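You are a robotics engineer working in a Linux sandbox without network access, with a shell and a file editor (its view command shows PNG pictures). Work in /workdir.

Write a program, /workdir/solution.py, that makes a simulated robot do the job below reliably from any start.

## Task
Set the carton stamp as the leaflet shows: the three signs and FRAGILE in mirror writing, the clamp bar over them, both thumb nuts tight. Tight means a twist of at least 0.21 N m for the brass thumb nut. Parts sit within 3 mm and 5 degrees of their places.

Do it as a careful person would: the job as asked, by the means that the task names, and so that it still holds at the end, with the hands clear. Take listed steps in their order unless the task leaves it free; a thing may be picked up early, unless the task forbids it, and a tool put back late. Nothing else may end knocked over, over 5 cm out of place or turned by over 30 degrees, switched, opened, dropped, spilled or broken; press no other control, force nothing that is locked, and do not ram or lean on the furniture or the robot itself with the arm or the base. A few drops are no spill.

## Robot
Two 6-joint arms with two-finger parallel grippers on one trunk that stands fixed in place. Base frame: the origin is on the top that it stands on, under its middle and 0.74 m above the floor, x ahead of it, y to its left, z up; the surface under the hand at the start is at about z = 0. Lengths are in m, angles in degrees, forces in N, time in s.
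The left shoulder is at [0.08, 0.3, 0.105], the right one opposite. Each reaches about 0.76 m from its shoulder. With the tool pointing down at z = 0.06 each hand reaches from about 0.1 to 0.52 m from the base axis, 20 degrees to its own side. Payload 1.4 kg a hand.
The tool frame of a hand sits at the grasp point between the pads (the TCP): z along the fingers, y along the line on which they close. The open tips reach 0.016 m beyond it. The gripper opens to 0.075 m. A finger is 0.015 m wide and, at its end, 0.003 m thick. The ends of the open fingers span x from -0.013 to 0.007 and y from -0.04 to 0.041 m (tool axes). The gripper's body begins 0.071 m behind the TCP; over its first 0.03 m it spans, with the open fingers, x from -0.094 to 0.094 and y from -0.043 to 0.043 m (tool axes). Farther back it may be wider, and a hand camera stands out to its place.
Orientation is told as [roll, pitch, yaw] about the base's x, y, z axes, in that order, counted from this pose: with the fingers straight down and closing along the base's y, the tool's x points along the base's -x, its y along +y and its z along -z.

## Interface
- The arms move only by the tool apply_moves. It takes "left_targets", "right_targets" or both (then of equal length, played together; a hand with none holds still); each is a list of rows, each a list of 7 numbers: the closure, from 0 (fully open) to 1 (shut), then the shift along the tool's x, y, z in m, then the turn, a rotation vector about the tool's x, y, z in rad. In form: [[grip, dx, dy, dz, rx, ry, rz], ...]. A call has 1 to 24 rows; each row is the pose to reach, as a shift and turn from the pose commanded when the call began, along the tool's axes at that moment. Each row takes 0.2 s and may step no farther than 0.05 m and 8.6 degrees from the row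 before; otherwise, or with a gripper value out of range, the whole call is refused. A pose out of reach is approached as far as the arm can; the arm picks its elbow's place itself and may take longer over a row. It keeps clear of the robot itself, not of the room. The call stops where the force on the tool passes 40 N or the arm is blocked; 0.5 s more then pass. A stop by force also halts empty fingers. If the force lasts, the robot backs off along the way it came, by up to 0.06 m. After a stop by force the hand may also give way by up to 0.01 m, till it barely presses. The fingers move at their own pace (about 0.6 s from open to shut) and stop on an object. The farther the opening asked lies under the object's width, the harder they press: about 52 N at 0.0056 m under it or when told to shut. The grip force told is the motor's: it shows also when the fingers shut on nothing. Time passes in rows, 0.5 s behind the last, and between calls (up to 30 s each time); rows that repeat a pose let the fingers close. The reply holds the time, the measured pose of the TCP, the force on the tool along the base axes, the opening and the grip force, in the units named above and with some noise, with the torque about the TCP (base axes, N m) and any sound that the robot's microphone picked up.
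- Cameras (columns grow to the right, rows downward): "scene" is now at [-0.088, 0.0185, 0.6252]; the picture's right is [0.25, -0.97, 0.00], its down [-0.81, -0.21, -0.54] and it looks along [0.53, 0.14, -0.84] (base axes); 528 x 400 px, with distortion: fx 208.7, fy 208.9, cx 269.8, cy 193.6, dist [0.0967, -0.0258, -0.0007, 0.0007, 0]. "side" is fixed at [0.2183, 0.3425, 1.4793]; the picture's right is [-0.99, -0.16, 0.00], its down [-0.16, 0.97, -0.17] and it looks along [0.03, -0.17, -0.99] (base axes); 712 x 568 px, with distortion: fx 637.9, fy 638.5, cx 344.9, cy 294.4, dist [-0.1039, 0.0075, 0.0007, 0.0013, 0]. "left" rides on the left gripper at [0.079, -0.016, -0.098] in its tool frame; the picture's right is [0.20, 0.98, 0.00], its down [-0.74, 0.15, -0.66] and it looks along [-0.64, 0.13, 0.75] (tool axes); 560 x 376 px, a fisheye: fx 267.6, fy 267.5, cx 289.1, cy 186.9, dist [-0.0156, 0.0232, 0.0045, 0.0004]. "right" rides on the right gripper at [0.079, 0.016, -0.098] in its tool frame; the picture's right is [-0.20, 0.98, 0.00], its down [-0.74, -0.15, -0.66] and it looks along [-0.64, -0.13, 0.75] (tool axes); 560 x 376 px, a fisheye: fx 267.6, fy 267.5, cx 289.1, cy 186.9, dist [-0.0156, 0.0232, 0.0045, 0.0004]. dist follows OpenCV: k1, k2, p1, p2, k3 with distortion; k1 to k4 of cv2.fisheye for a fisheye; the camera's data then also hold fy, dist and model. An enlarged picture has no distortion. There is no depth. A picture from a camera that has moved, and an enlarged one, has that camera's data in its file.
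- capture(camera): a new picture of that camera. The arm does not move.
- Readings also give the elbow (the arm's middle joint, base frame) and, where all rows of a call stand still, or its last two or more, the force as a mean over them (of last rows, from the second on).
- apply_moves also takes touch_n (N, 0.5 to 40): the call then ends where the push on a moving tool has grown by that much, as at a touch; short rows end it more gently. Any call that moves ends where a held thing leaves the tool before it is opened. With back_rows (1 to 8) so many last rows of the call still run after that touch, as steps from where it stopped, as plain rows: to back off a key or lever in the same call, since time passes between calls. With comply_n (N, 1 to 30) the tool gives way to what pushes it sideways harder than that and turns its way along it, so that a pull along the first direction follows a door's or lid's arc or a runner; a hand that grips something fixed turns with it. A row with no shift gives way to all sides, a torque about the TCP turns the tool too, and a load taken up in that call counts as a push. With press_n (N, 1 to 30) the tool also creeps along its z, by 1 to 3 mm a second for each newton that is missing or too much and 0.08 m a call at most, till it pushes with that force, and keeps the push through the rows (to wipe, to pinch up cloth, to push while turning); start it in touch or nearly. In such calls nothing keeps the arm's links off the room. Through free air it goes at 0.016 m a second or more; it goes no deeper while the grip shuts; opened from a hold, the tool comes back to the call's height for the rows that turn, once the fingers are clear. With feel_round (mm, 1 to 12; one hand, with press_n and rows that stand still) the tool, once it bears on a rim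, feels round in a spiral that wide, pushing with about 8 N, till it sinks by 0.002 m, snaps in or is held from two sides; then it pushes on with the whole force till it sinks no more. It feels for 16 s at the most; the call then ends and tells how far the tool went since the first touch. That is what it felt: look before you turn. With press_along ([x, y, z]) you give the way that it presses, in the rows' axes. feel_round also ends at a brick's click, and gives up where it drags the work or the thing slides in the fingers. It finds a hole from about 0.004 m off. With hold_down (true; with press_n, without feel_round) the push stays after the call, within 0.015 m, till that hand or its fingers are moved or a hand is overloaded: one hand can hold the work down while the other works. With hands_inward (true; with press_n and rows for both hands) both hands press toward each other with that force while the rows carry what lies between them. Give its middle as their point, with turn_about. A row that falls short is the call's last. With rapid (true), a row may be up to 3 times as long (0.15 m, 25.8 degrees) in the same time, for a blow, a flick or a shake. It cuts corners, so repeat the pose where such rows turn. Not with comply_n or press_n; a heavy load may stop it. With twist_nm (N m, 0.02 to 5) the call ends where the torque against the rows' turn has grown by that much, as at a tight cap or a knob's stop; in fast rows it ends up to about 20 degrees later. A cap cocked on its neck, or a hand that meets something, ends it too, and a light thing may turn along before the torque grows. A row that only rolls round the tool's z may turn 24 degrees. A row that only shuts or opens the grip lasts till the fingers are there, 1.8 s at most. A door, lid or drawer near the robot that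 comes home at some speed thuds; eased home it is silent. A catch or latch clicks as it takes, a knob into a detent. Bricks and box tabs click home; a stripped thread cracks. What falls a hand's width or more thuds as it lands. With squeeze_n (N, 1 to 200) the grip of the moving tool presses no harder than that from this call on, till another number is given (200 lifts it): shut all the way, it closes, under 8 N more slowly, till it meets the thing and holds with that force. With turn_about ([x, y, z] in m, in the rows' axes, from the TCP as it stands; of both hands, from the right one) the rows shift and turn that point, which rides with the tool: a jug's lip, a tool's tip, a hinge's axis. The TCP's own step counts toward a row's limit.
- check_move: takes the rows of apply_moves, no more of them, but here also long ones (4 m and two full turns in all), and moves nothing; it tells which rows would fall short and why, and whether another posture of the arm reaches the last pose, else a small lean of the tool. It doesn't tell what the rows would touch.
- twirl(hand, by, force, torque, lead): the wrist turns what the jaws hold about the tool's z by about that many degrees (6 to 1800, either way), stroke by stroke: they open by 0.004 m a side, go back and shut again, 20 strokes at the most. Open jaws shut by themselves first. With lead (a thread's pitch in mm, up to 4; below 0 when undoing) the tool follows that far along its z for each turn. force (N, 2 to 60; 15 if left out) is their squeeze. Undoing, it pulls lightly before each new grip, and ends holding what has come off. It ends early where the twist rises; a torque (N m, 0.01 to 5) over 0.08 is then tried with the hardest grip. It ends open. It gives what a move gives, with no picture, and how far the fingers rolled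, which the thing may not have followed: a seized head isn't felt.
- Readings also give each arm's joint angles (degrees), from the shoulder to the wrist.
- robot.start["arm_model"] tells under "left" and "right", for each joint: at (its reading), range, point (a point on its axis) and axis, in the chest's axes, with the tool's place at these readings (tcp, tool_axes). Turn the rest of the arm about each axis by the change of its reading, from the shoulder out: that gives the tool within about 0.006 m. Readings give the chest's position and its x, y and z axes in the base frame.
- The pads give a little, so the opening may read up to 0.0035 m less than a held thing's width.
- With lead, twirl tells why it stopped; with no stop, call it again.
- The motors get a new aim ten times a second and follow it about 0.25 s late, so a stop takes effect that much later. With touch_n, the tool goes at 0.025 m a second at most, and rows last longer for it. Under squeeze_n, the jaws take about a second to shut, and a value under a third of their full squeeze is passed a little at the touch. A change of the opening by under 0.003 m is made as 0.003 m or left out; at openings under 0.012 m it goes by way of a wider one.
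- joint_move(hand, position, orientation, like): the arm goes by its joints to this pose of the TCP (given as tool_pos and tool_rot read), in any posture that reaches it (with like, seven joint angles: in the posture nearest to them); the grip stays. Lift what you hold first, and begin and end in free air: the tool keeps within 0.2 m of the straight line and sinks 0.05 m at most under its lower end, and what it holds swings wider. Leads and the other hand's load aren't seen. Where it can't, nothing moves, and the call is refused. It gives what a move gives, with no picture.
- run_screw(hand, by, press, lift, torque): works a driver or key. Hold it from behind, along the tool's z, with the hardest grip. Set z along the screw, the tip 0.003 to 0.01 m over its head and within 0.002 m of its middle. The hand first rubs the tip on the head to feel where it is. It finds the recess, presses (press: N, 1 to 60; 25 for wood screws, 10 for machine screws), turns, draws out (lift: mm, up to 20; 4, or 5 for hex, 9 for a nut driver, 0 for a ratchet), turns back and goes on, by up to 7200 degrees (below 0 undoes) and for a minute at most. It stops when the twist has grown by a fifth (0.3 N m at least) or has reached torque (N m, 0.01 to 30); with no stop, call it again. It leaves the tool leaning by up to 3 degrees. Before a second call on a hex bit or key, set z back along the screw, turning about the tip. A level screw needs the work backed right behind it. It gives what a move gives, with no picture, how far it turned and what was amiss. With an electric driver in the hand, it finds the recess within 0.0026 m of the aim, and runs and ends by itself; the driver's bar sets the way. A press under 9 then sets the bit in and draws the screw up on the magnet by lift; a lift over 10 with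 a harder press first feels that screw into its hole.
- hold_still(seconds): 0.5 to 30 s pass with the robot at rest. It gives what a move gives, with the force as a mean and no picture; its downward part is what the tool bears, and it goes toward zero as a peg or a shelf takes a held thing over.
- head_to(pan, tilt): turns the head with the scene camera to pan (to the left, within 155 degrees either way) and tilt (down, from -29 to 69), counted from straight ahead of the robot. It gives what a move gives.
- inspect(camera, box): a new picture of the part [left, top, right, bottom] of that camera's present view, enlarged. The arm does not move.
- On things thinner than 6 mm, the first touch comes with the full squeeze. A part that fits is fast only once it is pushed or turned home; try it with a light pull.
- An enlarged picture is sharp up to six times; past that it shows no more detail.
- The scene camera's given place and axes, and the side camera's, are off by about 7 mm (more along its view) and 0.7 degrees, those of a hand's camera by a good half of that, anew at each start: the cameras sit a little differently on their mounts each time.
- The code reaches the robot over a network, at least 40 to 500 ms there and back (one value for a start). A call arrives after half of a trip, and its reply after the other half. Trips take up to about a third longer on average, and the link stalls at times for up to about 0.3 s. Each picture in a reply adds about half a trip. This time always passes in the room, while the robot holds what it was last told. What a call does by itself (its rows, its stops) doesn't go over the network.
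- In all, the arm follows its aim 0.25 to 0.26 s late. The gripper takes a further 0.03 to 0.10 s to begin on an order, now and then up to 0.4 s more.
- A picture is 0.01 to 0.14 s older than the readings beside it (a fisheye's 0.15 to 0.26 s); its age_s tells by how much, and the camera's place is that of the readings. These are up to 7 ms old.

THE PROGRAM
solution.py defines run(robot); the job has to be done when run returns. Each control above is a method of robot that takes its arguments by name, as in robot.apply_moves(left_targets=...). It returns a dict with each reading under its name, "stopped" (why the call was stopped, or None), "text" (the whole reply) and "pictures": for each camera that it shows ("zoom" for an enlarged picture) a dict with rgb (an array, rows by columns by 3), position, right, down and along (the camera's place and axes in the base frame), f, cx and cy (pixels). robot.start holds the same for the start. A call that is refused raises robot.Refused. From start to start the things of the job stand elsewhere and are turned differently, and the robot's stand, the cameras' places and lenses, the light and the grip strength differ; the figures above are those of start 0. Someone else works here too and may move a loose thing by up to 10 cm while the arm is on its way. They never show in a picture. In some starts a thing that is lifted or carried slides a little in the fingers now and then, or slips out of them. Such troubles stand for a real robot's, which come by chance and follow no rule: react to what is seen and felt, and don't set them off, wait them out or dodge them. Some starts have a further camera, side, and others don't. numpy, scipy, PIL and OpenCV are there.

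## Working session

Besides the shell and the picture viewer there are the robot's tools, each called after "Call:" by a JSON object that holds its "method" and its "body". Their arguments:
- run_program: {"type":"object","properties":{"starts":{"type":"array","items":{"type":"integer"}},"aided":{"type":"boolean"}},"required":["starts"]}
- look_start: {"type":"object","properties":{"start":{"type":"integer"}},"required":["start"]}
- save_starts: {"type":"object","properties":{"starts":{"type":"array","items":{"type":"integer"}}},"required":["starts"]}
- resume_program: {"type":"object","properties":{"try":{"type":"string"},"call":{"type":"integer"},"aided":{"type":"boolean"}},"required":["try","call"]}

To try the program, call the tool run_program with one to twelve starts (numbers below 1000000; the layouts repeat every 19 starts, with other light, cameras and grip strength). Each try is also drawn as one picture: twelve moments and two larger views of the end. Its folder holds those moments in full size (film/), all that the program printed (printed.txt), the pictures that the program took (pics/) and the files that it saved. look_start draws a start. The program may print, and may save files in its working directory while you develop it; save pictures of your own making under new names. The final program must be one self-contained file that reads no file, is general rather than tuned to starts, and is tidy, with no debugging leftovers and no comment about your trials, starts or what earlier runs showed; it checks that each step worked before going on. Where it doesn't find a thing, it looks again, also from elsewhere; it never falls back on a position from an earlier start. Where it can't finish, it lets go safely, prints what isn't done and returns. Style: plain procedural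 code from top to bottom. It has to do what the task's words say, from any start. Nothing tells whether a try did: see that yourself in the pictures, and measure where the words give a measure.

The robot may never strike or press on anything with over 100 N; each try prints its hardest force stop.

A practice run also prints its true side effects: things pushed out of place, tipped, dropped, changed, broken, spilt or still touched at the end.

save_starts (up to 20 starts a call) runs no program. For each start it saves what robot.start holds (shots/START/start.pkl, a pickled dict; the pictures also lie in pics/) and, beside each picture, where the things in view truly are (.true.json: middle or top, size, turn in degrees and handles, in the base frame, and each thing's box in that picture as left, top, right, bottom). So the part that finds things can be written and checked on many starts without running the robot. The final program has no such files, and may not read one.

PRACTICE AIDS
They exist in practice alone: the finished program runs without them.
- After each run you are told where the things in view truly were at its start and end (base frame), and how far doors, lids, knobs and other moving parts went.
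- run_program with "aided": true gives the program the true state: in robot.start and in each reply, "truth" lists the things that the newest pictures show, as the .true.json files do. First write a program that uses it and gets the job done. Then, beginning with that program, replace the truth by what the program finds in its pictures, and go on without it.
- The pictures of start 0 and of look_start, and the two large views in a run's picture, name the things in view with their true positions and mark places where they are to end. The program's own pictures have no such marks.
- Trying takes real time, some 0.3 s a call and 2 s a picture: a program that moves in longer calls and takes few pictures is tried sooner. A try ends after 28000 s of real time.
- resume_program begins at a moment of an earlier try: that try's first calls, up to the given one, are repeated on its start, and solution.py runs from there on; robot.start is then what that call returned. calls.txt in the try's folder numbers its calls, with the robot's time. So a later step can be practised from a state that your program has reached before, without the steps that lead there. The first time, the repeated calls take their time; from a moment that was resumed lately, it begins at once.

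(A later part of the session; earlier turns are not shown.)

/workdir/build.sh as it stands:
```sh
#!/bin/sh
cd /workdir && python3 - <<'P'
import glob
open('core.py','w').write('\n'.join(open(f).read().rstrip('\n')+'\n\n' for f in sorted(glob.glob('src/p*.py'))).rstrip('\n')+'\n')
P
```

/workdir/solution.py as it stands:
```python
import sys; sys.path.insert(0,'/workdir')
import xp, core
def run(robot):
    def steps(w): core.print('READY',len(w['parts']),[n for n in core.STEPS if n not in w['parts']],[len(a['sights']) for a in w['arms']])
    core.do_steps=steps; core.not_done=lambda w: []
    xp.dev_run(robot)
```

Call:
{"method": "run_program", "body": {"starts": [106,201,202,203,204,205,206,207,208,209,210,211], "aided": true}}

```text
start 106: the program ran to its end; ended at 130 s after 59 calls; force stops 0; side effects: none; picture: runs/045_start106/film.png
truly, at the start (base frame, m): letter f type block middle [0.502, 0.205, 0.014], turned -171.0 degrees; letter r type block middle [0.237, 0.162, 0.014], turned 179.0 degrees; letter a type block middle [0.179, 0.293, 0.014], turned -169.0 degrees; letter g type block middle [0.326, 0.181, 0.014], turned -167.0 degrees; letter i type block middle [0.265, 0.359, 0.014], turned -8.0 degrees; letter l type block middle [0.42, 0.052, 0.014], turned 83.0 degrees; letter e type block middle [0.375, 0.265, 0.014], turned 21.0 degrees; arrows type block middle [0.346, -0.361, 0.014], turned -39.0 degrees; umbrella type block middle [0.153, -0.358, 0.014], turned 96.0 degrees; glass type block middle [0.461, -0.23, 0.014], turned -52.0 degrees; clamp bar middle [0.492, -0.024, 0.009], turned 84.0 degrees; brass thumb nut middle [0.367, -0.248, 0.006], turned 26.0 degrees; brass thumb nut middle [0.212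, -0.243, 0.006], turned 25.0 degrees; letter k type block middle [0.407, 0.31, 0.014], turned -90.0 degrees; letter p type block middle [0.275, 0.244, 0.014], turned 0.0 degrees; type setting chart middle [0.672, -0.282, 0.107], turned -95.0 degrees
truly, at the end (base frame, m): letter f type block middle [0.502, 0.205, 0.014], turned -171.0 degrees; letter r type block middle [0.237, 0.162, 0.014], turned 179.0 degrees; letter a type block middle [0.179, 0.293, 0.014], turned -169.0 degrees; letter g type block middle [0.326, 0.181, 0.014], turned -167.0 degrees; letter i type block middle [0.265, 0.359, 0.014], turned -8.0 degrees; letter l type block middle [0.42, 0.052, 0.014], turned 83.0 degrees; letter e type block middle [0.375, 0.265, 0.014], turned 21.0 degrees; arrows type block middle [0.346, -0.361, 0.014], turned -39.0 degrees; umbrella type block middle [0.153, -0.358, 0.014], turned 96.0 degrees; glass type block middle [0.461, -0.23, 0.014], turned -52.0 degrees; clamp bar middle [0.492, -0.024, 0.009], turned 84.0 degrees; brass thumb nut middle [0.367, -0.248, 0.006], turned 26.0 degrees; brass thumb nut middle [0.212, -0.243, 0.006], turned 25.0 degrees; letter p type block middle [0.275, 0.244, 0.014], turned 0.0 degrees; letter k type block middle [0.407, 0.31, 0.014], turned -90.0 degrees
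[57] READY 15 [] [7, 7]
[59] The stamp is set.

start 201: the program ran to its end; ended at 110 s after 59 calls; force stops 0; side effects: none; picture: runs/045_start201/film.png
truly, at the start (base frame, m): letter f type block middle [0.502, 0.205, 0.014], turned -171.0 degrees; letter r type block middle [0.237, 0.162, 0.014], turned 179.0 degrees; letter a type block middle [0.179, 0.293, 0.014], turned -169.0 degrees; letter g type block middle [0.326, 0.181, 0.014], turned -167.0 degrees; letter i type block middle [0.265, 0.359, 0.014], turned -8.0 degrees; letter l type block middle [0.42, 0.052, 0.014], turned 83.0 degrees; letter e type block middle [0.375, 0.265, 0.014], turned 21.0 degrees; arrows type block middle [0.346, -0.361, 0.014], turned -39.0 degrees; umbrella type block middle [0.153, -0.358, 0.014], turned 96.0 degrees; glass type block middle [0.461, -0.23, 0.014], turned -52.0 degrees; clamp bar middle [0.492, -0.024, 0.009], turned 84.0 degrees; brass thumb nut middle [0.367, -0.248, 0.006], turned 26.0 degrees; brass thumb nut middle [0.212, -0.243, 0.006], turned 25.0 degrees; letter k type block middle [0.407, 0.31, 0.014], turned -90.0 degrees; letter p type block middle [0.275, 0.244, 0.014], turned 0.0 degrees; type setting chart middle [0.672, -0.282, 0.107], turned -95.0 degrees
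truly, at the end (base frame, m): letter f type block middle [0.502, 0.205, 0.014], turned -171.0 degrees; letter r type block middle [0.237, 0.162, 0.014], turned 179.0 degrees; letter a type block middle [0.179, 0.293, 0.014], turned -169.0 degrees; letter g type block middle [0.326, 0.181, 0.014], turned -167.0 degrees; letter i type block middle [0.265, 0.359, 0.014], turned -8.0 degrees; letter l type block middle [0.42, 0.052, 0.014], turned 83.0 degrees; letter e type block middle [0.375, 0.265, 0.014], turned 21.0 degrees; arrows type block middle [0.346, -0.361, 0.014], turned -39.0 degrees; umbrella type block middle [0.153, -0.358, 0.014], turned 96.0 degrees; glass type block middle [0.461, -0.23, 0.014], turned -52.0 degrees; clamp bar middle [0.492, -0.024, 0.009], turned 84.0 degrees; brass thumb nut middle [0.367, -0.248, 0.006], turned 26.0 degrees; brass thumb nut middle [0.212, -0.243, 0.006], turned 25.0 degrees; letter p type block middle [0.275, 0.244, 0.014], turned 0.0 degrees; letter k type block middle [0.407, 0.31, 0.014], turned -90.0 degrees
[57] READY 15 [] [7, 7]
[59] The stamp is set.

start 202: the program ran to its end; ended at 119 s after 58 calls; force stops 0; side effects: none; picture: runs/045_start202/film.png
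truly, at the start (base frame, m): letter f type block middle [0.187, 0.151, 0.014], turned -111.0 degrees; letter r type block middle [0.194, -0.023, 0.014], turned -100.0 degrees; letter a type block middle [0.276, 0.297, 0.014], turned -92.0 degrees; letter g type block middle [0.483, 0.276, 0.014], turned 23.0 degrees; letter i type block middle [0.496, 0.063, 0.014], turned -151.0 degrees; letter l type block middle [0.345, 0.308, 0.014], turned -133.0 degrees; letter e type block middle [0.437, 0.214, 0.014], turned 6.0 degrees; arrows type block middle [0.17, -0.311, 0.014], turned -92.0 degrees; umbrella type block middle [0.14, -0.085, 0.014], turned 90.0 degrees; glass type block middle [0.288, -0.511, 0.014], turned -82.0 degrees; clamp bar middle [0.416, 0.034, 0.009], turned -90.0 degrees; brass thumb nut middle [0.352, -0.305, 0.006], turned 45.0 degrees; brass thumb nut middle [0.362, -0.377, 0.006], turned -66.0 degrees; letter k type block middle [0.407, 0.31, 0.014], turned -90.0 degrees; letter p type block middle [0.275, 0.244, 0.014], turned 0.0 degrees; type setting chart middle [0.623, -0.304, 0.107], turned -75.0 degrees
truly, at the end (base frame, m): letter f type block middle [0.187, 0.151, 0.014], turned -111.0 degrees; letter r type block middle [0.194, -0.023, 0.014], turned -100.0 degrees; letter a type block middle [0.276, 0.297, 0.014], turned -92.0 degrees; letter g type block middle [0.483, 0.276, 0.014], turned 23.0 degrees; letter i type block middle [0.496, 0.063, 0.014], turned -151.0 degrees; letter l type block middle [0.345, 0.308, 0.014], turned -133.0 degrees; letter e type block middle [0.437, 0.214, 0.014], turned 6.0 degrees; arrows type block middle [0.17, -0.311, 0.014], turned -92.0 degrees; umbrella type block middle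 [0.14, -0.085, 0.014], turned 90.0 degrees; glass type block middle [0.288, -0.511, 0.014], turned -82.0 degrees; clamp bar middle [0.416, 0.034, 0.009], turned -90.0 degrees; brass thumb nut middle [0.352, -0.305, 0.006], turned 45.0 degrees; brass thumb nut middle [0.362, -0.377, 0.006], turned -66.0 degrees; letter p type block middle [0.275, 0.244, 0.014], turned 0.0 degrees; letter k type block middle [0.407, 0.31, 0.014], turned -90.0 degrees
[57] READY 15 [] [7, 7]
[58] The stamp is set.

start 203: the program ran to its end; ended at 112 s after 58 calls; force stops 0; side effects: none; picture: runs/045_start203/film.png
truly, at the start (base frame, m): letter f type block middle [0.409, 0.238, 0.014], turned -67.0 degrees; letter r type block middle [0.361, 0.48, 0.014], turned 163.0 degrees; letter a type block middle [0.37, 0.364, 0.014], turned 153.0 degrees; letter g type block middle [0.379, 0.307, 0.014], turned -34.0 degrees; letter i type block middle [0.43, 0.002, 0.014], turned 52.0 degrees; letter l type block middle [0.182, 0.276, 0.014], turned -64.0 degrees; letter e type block middle [0.272, 0.23, 0.014], turned 77.0 degrees; arrows type block middle [0.085, -0.123, 0.014], turned -8.0 degrees; umbrella type block middle [0.324, -0.263, 0.014], turned -99.0 degrees; glass type block middle [0.216, -0.06, 0.014], turned 30.0 degrees; clamp bar middle [0.498, 0.244, 0.009], turned -86.0 degrees; brass thumb nut middle [0.405, -0.268, 0.006], turned -168.0 degrees; brass thumb nut middle [0.276, -0.358, 0.006], turned 149.0 degrees; letter k type block middle [0.407, 0.41, 0.014], turned -90.0 degrees; letter p type block middle [0.275, 0.344, 0.014], turned 0.0 degrees; type setting chart middle [0.594, -0.163, 0.107], turned -87.0 degrees
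truly, at the end (base frame, m): letter f type block middle [0.409, 0.238, 0.014], turned -67.0 degrees; letter r type block middle [0.361, 0.48, 0.014], turned 163.0 degrees; letter a type block middle [0.37, 0.364, 0.014], turned 153.0 degrees; letter g type block middle [0.379, 0.307, 0.014], turned -34.0 degrees; letter i type block middle [0.43, 0.002, 0.014], turned 52.0 degrees; letter l type block middle [0.182, 0.276, 0.014], turned -64.0 degrees; letter e type block middle [0.272, 0.23, 0.014], turned 77.0 degrees; arrows type block middle [0.085, -0.123, 0.014], turned -8.0 degrees; umbrella type block middle [0.324, -0.263, 0.014], turned -99.0 degrees; glass type block middle [0.216, -0.06, 0.014], turned 30.0 degrees; clamp bar middle [0.498, 0.244, 0.009], turned -86.0 degrees; brass thumb nut middle [0.405, -0.268, 0.006], turned -168.0 degrees; brass thumb nut middle [0.276, -0.358, 0.006], turned 149.0 degrees; letter p type block middle [0.275, 0.344, 0.014], turned 0.0 degrees; letter k type block middle [0.407, 0.41, 0.014], turned -90.0 degrees
[56] READY 15 [] [7, 7]
[58] The stamp is set.

start 204: the program ran to its end; ended at 121 s after 60 calls; force stops 0; side effects: none; picture: runs/045_start204/film.png
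truly, at the start (base frame, m): letter f type block middle [0.172, 0.003, 0.014], turned 48.0 degrees; letter r type block middle [0.225, 0.216, 0.014], turned -25.0 degrees; letter a type block middle [0.261, 0.292, 0.014], turned -78.0 degrees; letter g type block middle [0.345, 0.268, 0.014], turned -118.0 degrees; letter i type block middle [0.314, 0.399, 0.014], turned -161.0 degrees; letter l type block middle [0.298, 0.488, 0.014], turned -3.0 degrees; letter e type block middle [0.411, 0.3, 0.014], turned -22.0 degrees; arrows type block middle [0.41, -0.16, 0.014], turned -174.0 degrees; umbrella type block middle [0.527, -0.35, 0.014], turned -97.0 degrees; glass type block middle [0.526, -0.109, 0.014], turned 43.0 degrees; clamp bar middle [0.437, 0.031, 0.009], turned -96.0 degrees; brass thumb nut middle [0.2, -0.304, 0.006], turned -171.0 degrees; brass thumb nut middle [0.22, -0.203, 0.006], turned -69.0 degrees; letter k type block middle [0.407, 0.41, 0.014], turned -90.0 degrees; letter p type block middle [0.275, 0.344, 0.014], turned 0.0 degrees; carton stamp leaflet middle [0.602, 0.263, 0.133], turned -88.0 degrees
truly, at the end (base frame, m): letter f type block middle [0.172, 0.003, 0.014], turned 48.0 degrees; letter r type block middle [0.225, 0.216, 0.014], turned -25.0 degrees; letter a type block middle [0.261, 0.292, 0.014], turned -78.0 degrees; letter g type block middle [0.345, 0.268, 0.014], turned -118.0 degrees; letter i type block middle [0.314, 0.399, 0.014], turned -161.0 degrees; letter l type block middle [0.298, 0.488, 0.014], turned -3.0 degrees; letter e type block middle [0.411, 0.3, 0.014], turned -22.0 degrees; arrows type block middle [0.41, -0.16, 0.014], turned -174.0 degrees; umbrella type block middle [0.527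, -0.35, 0.014], turned -97.0 degrees; glass type block middle [0.526, -0.109, 0.014], turned 43.0 degrees; clamp bar middle [0.437, 0.031, 0.009], turned -96.0 degrees; brass thumb nut middle [0.2, -0.304, 0.006], turned -171.0 degrees; brass thumb nut middle [0.22, -0.203, 0.006], turned -69.0 degrees; letter p type block middle [0.275, 0.344, 0.014], turned 0.0 degrees; letter k type block middle [0.407, 0.41, 0.014], turned -90.0 degrees
[58] READY 15 [] [7, 5]
[60] The stamp is set.

start 205: the program ran to its end; ended at 131 s after 64 calls; force stops 0; side effects: none; picture: runs/045_start205/film.png
truly, at the start (base frame, m): letter f type block middle [0.365, 0.208, 0.014], turned -25.0 degrees; letter r type block middle [0.149, 0.073, 0.014], turned 81.0 degrees; letter a type block middle [0.212, 0.064, 0.014], turned 7.0 degrees; letter g type block middle [0.321, 0.409, 0.014], turned 138.0 degrees; letter i type block middle [0.332, 0.156, 0.014], turned 101.0 degrees; letter l type block middle [0.392, 0.264, 0.014], turned -134.0 degrees; letter e type block middle [0.154, 0.139, 0.014], turned -129.0 degrees; arrows type block middle [0.364, -0.388, 0.014], turned 126.0 degrees; umbrella type block middle [0.236, -0.249, 0.014], turned -168.0 degrees; glass type block middle [0.484, -0.353, 0.014], turned 164.0 degrees; clamp bar middle [0.471, 0.045, 0.009], turned -104.0 degrees; brass thumb nut middle [0.319, -0.316, 0.006], turned -26.0 degrees; brass thumb nut middle [0.444, -0.269, 0.006], turned 142.0 degrees; letter k type block middle [0.407, 0.31, 0.014], turned -90.0 degrees; letter p type block middle [0.275, 0.244, 0.014], turned 0.0 degrees; type setting chart middle [0.643, -0.31, 0.107], turned -100.0 degrees
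truly, at the end (base frame, m): letter f type block middle [0.365, 0.208, 0.014], turned -25.0 degrees; letter r type block middle [0.149, 0.073, 0.014], turned 81.0 degrees; letter a type block middle [0.212, 0.064, 0.014], turned 7.0 degrees; letter g type block middle [0.321, 0.409, 0.014], turned 138.0 degrees; letter i type block middle [0.332, 0.156, 0.014], turned 101.0 degrees; letter l type block middle [0.392, 0.264, 0.014], turned -134.0 degrees; letter e type block middle [0.154, 0.139, 0.014], turned -129.0 degrees; arrows type block middle [0.364, -0.388, 0.014], turned 126.0 degrees; umbrella type block middle [0.236, -0.249, 0.014], turned -168.0 degrees; glass type block middle [0.484, -0.353, 0.014], turned 164.0 degrees; clamp bar middle [0.471, 0.045, 0.009], turned -104.0 degrees; brass thumb nut middle [0.319, -0.316, 0.006], turned -26.0 degrees; brass thumb nut middle [0.444, -0.269, 0.006], turned 142.0 degrees; letter p type block middle [0.275, 0.244, 0.014], turned 0.0 degrees; letter k type block middle [0.407, 0.31, 0.014], turned -90.0 degrees
[63] READY 15 [] [7, 7]
[64] The stamp is set.

start 206: the program ran to its end; ended at 114 s after 59 calls; force stops 0; side effects: none; picture: runs/045_start206/film.png
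truly, at the start (base frame, m): letter f type block middle [0.154, 0.062, 0.014], turned -35.0 degrees; letter r type block middle [0.193, 0.176, 0.014], turned -155.0 degrees; letter a type block middle [0.306, 0.168, 0.014], turned 149.0 degrees; letter g type block middle [0.447, 0.264, 0.014], turned 50.0 degrees; letter i type block middle [0.371, 0.22, 0.014], turned 107.0 degrees; letter l type block middle [0.235, 0.296, 0.014], turned -168.0 degrees; letter e type block middle [0.406, 0.363, 0.014], turned -64.0 degrees; arrows type block middle [0.186, -0.321, 0.014], turned -8.0 degrees; umbrella type block middle [0.224, -0.455, 0.014], turned 82.0 degrees; glass type block middle [0.179, -0.154, 0.014], turned 78.0 degrees; clamp bar middle [0.436, 0.016, 0.009], turned -88.0 degrees; brass thumb nut middle [0.436, -0.163, 0.006], turned -129.0 degrees; brass thumb nut middle [0.493, -0.431, 0.006], turned -148.0 degrees; letter k type block middle [0.407, 0.31, 0.014], turned -90.0 degrees; letter p type block middle [0.275, 0.244, 0.014], turned 0.0 degrees; type setting chart middle [0.624, -0.314, 0.107], turned -90.0 degrees
truly, at the end (base frame, m): letter f type block middle [0.154, 0.062, 0.014], turned -35.0 degrees; letter r type block middle [0.193, 0.176, 0.014], turned -155.0 degrees; letter a type block middle [0.306, 0.168, 0.014], turned 149.0 degrees; letter g type block middle [0.447, 0.264, 0.014], turned 50.0 degrees; letter i type block middle [0.371, 0.22, 0.014], turned 107.0 degrees; letter l type block middle [0.235, 0.296, 0.014], turned -168.0 degrees; letter e type block middle [0.406, 0.363, 0.014], turned -64.0 degrees; arrows type block middle [0.186, -0.321, 0.014], turned -8.0 degrees; umbrella type block middle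 [0.224, -0.455, 0.014], turned 82.0 degrees; glass type block middle [0.179, -0.154, 0.014], turned 78.0 degrees; clamp bar middle [0.436, 0.016, 0.009], turned -88.0 degrees; brass thumb nut middle [0.436, -0.163, 0.006], turned -129.0 degrees; brass thumb nut middle [0.493, -0.431, 0.006], turned -148.0 degrees; letter p type block middle [0.275, 0.244, 0.014], turned 0.0 degrees; letter k type block middle [0.407, 0.31, 0.014], turned -90.0 degrees
[57] READY 15 [] [7, 7]
[59] The stamp is set.

start 207: the program ran to its end; ended at 129 s after 67 calls; force stops 0; side effects: none; picture: runs/045_start207/film.png
truly, at the start (base frame, m): letter f type block middle [0.154, 0.397, 0.014], turned 117.0 degrees; letter r type block middle [0.499, 0.282, 0.014], turned -112.0 degrees; letter a type block middle [0.394, 0.248, 0.014], turned -54.0 degrees; letter g type block middle [0.199, 0.138, 0.014], turned -97.0 degrees; letter i type block middle [0.414, 0.51, 0.014], turned -62.0 degrees; letter l type block middle [0.333, 0.333, 0.014], turned 164.0 degrees; letter e type block middle [0.339, 0.271, 0.014], turned -53.0 degrees; arrows type block middle [0.345, -0.284, 0.014], turned 157.0 degrees; umbrella type block middle [0.249, -0.164, 0.014], turned -49.0 degrees; glass type block middle [0.172, -0.113, 0.014], turned 116.0 degrees; clamp bar middle [0.449, -0.022, 0.009], turned -83.0 degrees; brass thumb nut middle [0.132, -0.24, 0.006], turned -75.0 degrees; brass thumb nut middle [0.332, -0.183, 0.006], turned -47.0 degrees; letter k type block middle [0.407, 0.41, 0.014], turned -90.0 degrees; letter p type block middle [0.275, 0.344, 0.014], turned 0.0 degrees; carton stamp leaflet middle [0.638, 0.258, 0.133], turned -91.0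 degrees
truly, at the end (base frame, m): letter f type block middle [0.154, 0.397, 0.014], turned 117.0 degrees; letter r type block middle [0.499, 0.282, 0.014], turned -112.0 degrees; letter a type block middle [0.394, 0.248, 0.014], turned -54.0 degrees; letter g type block middle [0.199, 0.138, 0.014], turned -97.0 degrees; letter i type block middle [0.414, 0.51, 0.014], turned -62.0 degrees; letter l type block middle [0.333, 0.333, 0.014], turned 164.0 degrees; letter e type block middle [0.339, 0.271, 0.014], turned -53.0 degrees; arrows type block middle [0.345, -0.284, 0.014], turned 157.0 degrees; umbrella type block middle [0.249, -0.164, 0.014], turned -49.0 degrees; glass type block middle [0.172, -0.113, 0.014], turned 116.0 degrees; clamp bar middle [0.449, -0.022, 0.009], turned -83.0 degrees; brass thumb nut middle [0.132, -0.24, 0.006], turned -75.0 degrees; brass thumb nut middle [0.332, -0.183, 0.006], turned -47.0 degrees; letter p type block middle [0.275, 0.344, 0.014], turned 0.0 degrees; letter k type block middle [0.407, 0.41, 0.014], turned -90.0 degrees
[66] READY 15 [] [7, 6]
[67] The stamp is set.

start 208: the program ran to its end; ended at 123 s after 58 calls; force stops 0; side effects: none; picture: runs/045_start208/film.png
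truly, at the start (base frame, m): letter f type block middle [0.392, 0.104, 0.014], turned 54.0 degrees; letter r type block middle [0.352, 0.203, 0.014], turned -158.0 degrees; letter a type block middle [0.183, 0.137, 0.014], turned -72.0 degrees; letter g type block middle [0.328, 0.046, 0.014], turned -141.0 degrees; letter i type block middle [0.176, 0.008, 0.014], turned 60.0 degrees; letter l type block middle [0.207, 0.193, 0.014], turned -21.0 degrees; letter e type block middle [0.452, 0.123, 0.014], turned 47.0 degrees; arrows type block middle [0.191, -0.456, 0.014], turned 13.0 degrees; umbrella type block middle [0.114, -0.435, 0.014], turned 35.0 degrees; glass type block middle [0.521, -0.238, 0.014], turned -114.0 degrees; clamp bar middle [0.434, -0.152, 0.009], turned -94.0 degrees; brass thumb nut middle [0.443, -0.365, 0.006], turned 77.0 degrees; brass thumb nut middle [0.178, -0.221, 0.006], turned 126.0 degrees; letter k type block middle [0.407, 0.21, 0.014], turned -90.0 degrees; iron type chase middle [0.327, -0.15, 0.015], turned -90.0 degrees; letter p type block middle [0.275, 0.144, 0.014], turned 0.0 degrees
truly, at the end (base frame, m): letter f type block middle [0.392, 0.104, 0.014], turned 54.0 degrees; letter r type block middle [0.352, 0.203, 0.014], turned -158.0 degrees; letter a type block middle [0.183, 0.137, 0.014], turned -72.0 degrees; letter g type block middle [0.328, 0.046, 0.014], turned -141.0 degrees; letter i type block middle [0.176, 0.008, 0.014], turned 60.0 degrees; letter l type block middle [0.207, 0.193, 0.014], turned -21.0 degrees; letter e type block middle [0.452, 0.123, 0.014], turned 47.0 degrees; arrows type block middle [0.191, -0.456, 0.014], turned 13.0 degrees; umbrella type block middle [0.114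, -0.435, 0.014], turned 35.0 degrees; glass type block middle [0.521, -0.238, 0.014], turned -114.0 degrees; clamp bar middle [0.434, -0.152, 0.009], turned -94.0 degrees; brass thumb nut middle [0.443, -0.365, 0.006], turned 77.0 degrees; brass thumb nut middle [0.178, -0.221, 0.006], turned 126.0 degrees; letter p type block middle [0.275, 0.144, 0.014], turned 0.0 degrees; iron type chase middle [0.327, -0.15, 0.015], turned -90.0 degrees; letter k type block middle [0.407, 0.21, 0.014], turned -90.0 degrees
[57] READY 14 ['umbrella'] [7, 7]
[58] The stamp is set.

start 209: the program ran to its end; ended at 125 s after 58 calls; force stops 0; side effects: none; picture: runs/045_start209/film.png
truly, at the start (base frame, m): letter f type block middle [0.148, 0.128, 0.014], turned -49.0 degrees; letter r type block middle [0.13, 0.456, 0.014], turned 25.0 degrees; letter a type block middle [0.195, 0.023, 0.014], turned 166.0 degrees; letter g type block middle [0.347, 0.342, 0.014], turned 139.0 degrees; letter i type block middle [0.323, 0.413, 0.014], turned -68.0 degrees; letter l type block middle [0.272, 0.543, 0.014], turned 63.0 degrees; letter e type block middle [0.176, 0.076, 0.014], turned -52.0 degrees; arrows type block middle [0.393, -0.163, 0.014], turned -64.0 degrees; umbrella type block middle [0.349, -0.242, 0.014], turned -53.0 degrees; glass type block middle [0.468, -0.153, 0.014], turned 13.0 degrees; clamp bar middle [0.441, 0.171, 0.009], turned -99.0 degrees; brass thumb nut middle [0.286, -0.329, 0.006], turned 134.0 degrees; brass thumb nut middle [0.195, -0.188, 0.006], turned -70.0 degrees; letter k type block middle [0.407, 0.41, 0.014], turned -90.0 degrees; letter p type block middle [0.275, 0.344, 0.014], turned 0.0 degrees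; carton stamp leaflet middle [0.635, 0.263, 0.133], turned -99.0 degrees
truly, at the end (base frame, m): letter f type block middle [0.148, 0.128, 0.014], turned -49.0 degrees; letter r type block middle [0.13, 0.456, 0.014], turned 25.0 degrees; letter a type block middle [0.195, 0.023, 0.014], turned 166.0 degrees; letter g type block middle [0.347, 0.342, 0.014], turned 139.0 degrees; letter i type block middle [0.323, 0.413, 0.014], turned -68.0 degrees; letter l type block middle [0.272, 0.543, 0.014], turned 63.0 degrees; letter e type block middle [0.176, 0.076, 0.014], turned -52.0 degrees; arrows type block middle [0.393, -0.163, 0.014], turned -64.0 degrees; umbrella type block middle [0.349, -0.242, 0.014], turned -53.0 degrees; glass type block middle [0.468, -0.153, 0.014], turned 13.0 degrees; clamp bar middle [0.441, 0.171, 0.009], turned -99.0 degrees; brass thumb nut middle [0.286, -0.329, 0.006], turned 134.0 degrees; brass thumb nut middle [0.195, -0.188, 0.006], turned -70.0 degrees; letter p type block middle [0.275, 0.344, 0.014], turned 0.0 degrees; letter k type block middle [0.407, 0.41, 0.014], turned -90.0 degrees
[56] READY 14 ['R'] [7, 7]
[58] The stamp is set.

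start 210: the program ran to its end; ended at 118 s after 65 calls; force stops 0; side effects: none; picture: runs/045_start210/film.png
truly, at the start (base frame, m): letter f type block middle [0.471, 0.623, 0.014], turned 81.0 degrees; letter r type block middle [0.197, 0.236, 0.014], turned 105.0 degrees; letter a type block middle [0.256, 0.49, 0.014], turned -152.0 degrees; letter g type block middle [0.12, 0.635, 0.014], turned -117.0 degrees; letter i type block middle [0.353, 0.551, 0.014], turned -20.0 degrees; letter l type block middle [0.11, 0.525, 0.014], turned 135.0 degrees; letter e type block middle [0.428, 0.533, 0.014], turned -117.0 degrees; arrows type block middle [0.343, -0.114, 0.014], turned 42.0 degrees; umbrella type block middle [0.449, 0.039, 0.014], turned -6.0 degrees; glass type block middle [0.341, -0.027, 0.014], turned 138.0 degrees; clamp bar middle [0.459, 0.262, 0.009], turned -93.0 degrees; brass thumb nut middle [0.309, 0.037, 0.006], turned -167.0 degrees; brass thumb nut middle [0.192, 0.119, 0.006], turned 91.0 degrees; letter p type block middle [0.275, 0.544, 0.014], turned 0.0 degrees; letter k type block middle [0.407, 0.61, 0.014], turned -90.0 degrees; type setting chart middle [0.623, 0.024, 0.107], turned -78.0 degrees
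truly, at the end (base frame, m): letter f type block middle [0.471, 0.623, 0.014], turned 81.0 degrees; letter r type block middle [0.197, 0.236, 0.014], turned 105.0 degrees; letter a type block middle [0.256, 0.49, 0.014], turned -152.0 degrees; letter g type block middle [0.12, 0.635, 0.014], turned -117.0 degrees; letter i type block middle [0.353, 0.551, 0.014], turned -20.0 degrees; letter l type block middle [0.11, 0.525, 0.014], turned 135.0 degrees; letter e type block middle [0.428, 0.533, 0.014], turned -117.0 degrees; arrows type block middle [0.343, -0.114, 0.014], turned 42.0 degrees; umbrella type block middle [0.449, 0.039, 0.014], turned -6.0 degrees; glass type block middle [0.341, -0.027, 0.014], turned 138.0 degrees; clamp bar middle [0.459, 0.262, 0.009], turned -93.0 degrees; brass thumb nut middle [0.309, 0.037, 0.006], turned -167.0 degrees; brass thumb nut middle [0.192, 0.119, 0.006], turned 91.0 degrees; letter p type block middle [0.275, 0.544, 0.014], turned 0.0 degrees; letter k type block middle [0.407, 0.61, 0.014], turned -90.0 degrees; iron type chase middle [0.327, 0.25, 0.015], turned -90.0 degrees
[64] READY 14 ['L'] [7, 7]
[65] The stamp is set.

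start 211: the program ran to its end; ended at 122 s after 58 calls; force stops 0; side effects: none; picture: runs/045_start211/film.png
truly, at the start (base frame, m): letter f type block middle [0.231, 0.063, 0.014], turned -172.0 degrees; letter r type block middle [0.526, -0.166, 0.014], turned -178.0 degrees; letter a type block middle [0.081, 0.007, 0.014], turned -176.0 degrees; letter g type block middle [0.138, 0.154, 0.014], turned 59.0 degrees; letter i type block middle [0.308, 0.195, 0.014], turned 80.0 degrees; letter l type block middle [0.14, -0.157, 0.014], turned -122.0 degrees; letter e type block middle [0.451, 0.0, 0.014], turned 3.0 degrees; arrows type block middle [0.291, -0.563, 0.014], turned 176.0 degrees; umbrella type block middle [0.198, -0.289, 0.014], turned 10.0 degrees; glass type block middle [0.204, -0.406, 0.014], turned -88.0 degrees; clamp bar middle [0.419, -0.234, 0.009], turned -91.0 degrees; brass thumb nut middle [0.344, -0.432, 0.006], turned 50.0 degrees; brass thumb nut middle [0.517, -0.049, 0.006], turned 180.0 degrees; letter k type block middle [0.407, 0.21, 0.014], turned -90.0 degrees; iron type chase middle [0.327, -0.15, 0.015], turned -90.0 degrees; letter p type block middle [0.275, 0.144, 0.014], turned 0.0 degrees
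truly, at the end (base frame, m): letter f type block middle [0.231, 0.063, 0.014], turned -172.0 degrees; letter r type block middle [0.526, -0.166, 0.014], turned -178.0 degrees; letter a type block middle [0.081, 0.007, 0.014], turned -176.0 degrees; letter g type block middle [0.138, 0.154, 0.014], turned 59.0 degrees; letter i type block middle [0.308, 0.195, 0.014], turned 80.0 degrees; letter l type block middle [0.14, -0.157, 0.014], turned -122.0 degrees; letter e type block middle [0.451, 0.0, 0.014], turned 3.0 degrees; arrows type block middle [0.291, -0.563, 0.014], turned 176.0 degrees; umbrella type block middle [0.198, -0.289, 0.014], turned 10.0 degrees; glass type block middle [0.204, -0.406, 0.014], turned -88.0 degrees; clamp bar middle [0.419, -0.234, 0.009], turned -91.0 degrees; brass thumb nut middle [0.344, -0.432, 0.006], turned 50.0 degrees; brass thumb nut middle [0.517, -0.049, 0.006], turned 180.0 degrees; letter p type block middle [0.275, 0.144, 0.014], turned 0.0 degrees; iron type chase middle [0.327, -0.15, 0.015], turned -90.0 degrees; letter k type block middle [0.407, 0.21, 0.014], turned -90.0 degrees
[57] READY 15 [] [7, 7]
[58] The stamp is set.
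```

```bash
cd /workdir && grep -h "sight\|calibrated" runs/045_start204/trace.txt | cut -c1-150 | tail -14; echo; grep -h "sight" runs/045_start207/trace.txt | tail -7; ./build.sh && python3 mkfinal.py && cp final.py solution.py && cp final.py v/final_046.py && rm -rf v/src_046 && cp -r src v/src_046 && wc -l solution.py && python3 -m pyflakes solution.py; grep -n "DEV\|print(" solution.py
```

```text
[39 65] sight left True 0.88 416
[39 65] calibrated [0.6 0.6 1.3 0.7 0.5 0.5 0.8] [ 3.1  0.8  0.1  0.5 -1.2 -0.1 -0.8  0.6  0.6  0.4 -1.  -1.4  0.   0.2 -0.1 -1.2 -0.2 -0.2  0.1 -2.2 
[44 81] sight right False 0.84 385
[47 87] sight right False 0.92 397
[50 92] sight right True 0.79 382
[50 92] calibrated [0.2] [ 1.6 -0.3  0.4 -0.   0.6  0.5 -0.3  0.5 -0.3  0.1 -0.1 -0.1  0.2 -0.1  0.   0.  -0.  -0.  -0.2 -0.1  0. ]
[52 99] sight right True 0.8 376
[52 99] calibrated [0.7 0.7] [ 2.4  0.1  0.  -0.1 -0.4  0.4 -0.6  0.1  0.3  0.4 -0.1 -0.4  0.3  0.1 -0.1 -0.  -0.2  0.   0.4 -0.9  0.1]
[54 103] sight right True 0.9 400
[54 103] calibrated [0.6 0.7 0.3] [ 2.4  0.1  0.  -0.  -0.5  0.4 -0.6  0.3  0.2  0.3 -0.1 -0.4  0.2  0.1  0.1 -0.1 -0.1  0.   0.2 -1.2  0. ]
[56 107] sight right True 0.89 431
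[56 107] calibrated [0.7 0.6 0.4 0.6] [ 2.5  0.1 -0.1 -0.2 -0.7  0.4 -0.6  0.4  0.2  0.3 -0.2 -0.4 -0.   0.1  0.1 -0.1 -0.1 -0.1 -0.  -1.4  0. ]
[58 112] sight right True 0.86 402
[58 112] calibrated [0.6 0.7 0.9 0.5 0.4] [ 2.5  0.2 -0.3 -0.3 -0.8  0.3 -0.7  0.2  0.1  0.5 -0.2 -0.4  0.2  0.   0.  -0.2 -0.  -0.1 -0.3 -1.4 -0. ]

[44 69] sight right False 0.94 432
[47 74] sight right True 0.8 381
[49 79] sight right True 0.87 292
[51 83] sight right True 0.75 361
[53 88] sight right True 0.89 405
[55 91] sight right True 0.9 423
[57 96] sight right True 0.87 414
unused ['run']
2242 lines; long: []
prints ['print("Stopped early:", repr(error))', 'print("Not done: " + ", ".join(not_done(world)) if not_done(world) else "The stamp is set.")'] False
2242 solution.py
2237:        print("Stopped early:", repr(error))
2242:    print("Not done: " + ", ".join(not_done(world)) if not_done(world) else "The stamp is set.")
python3.13: No module named pyflakes
```

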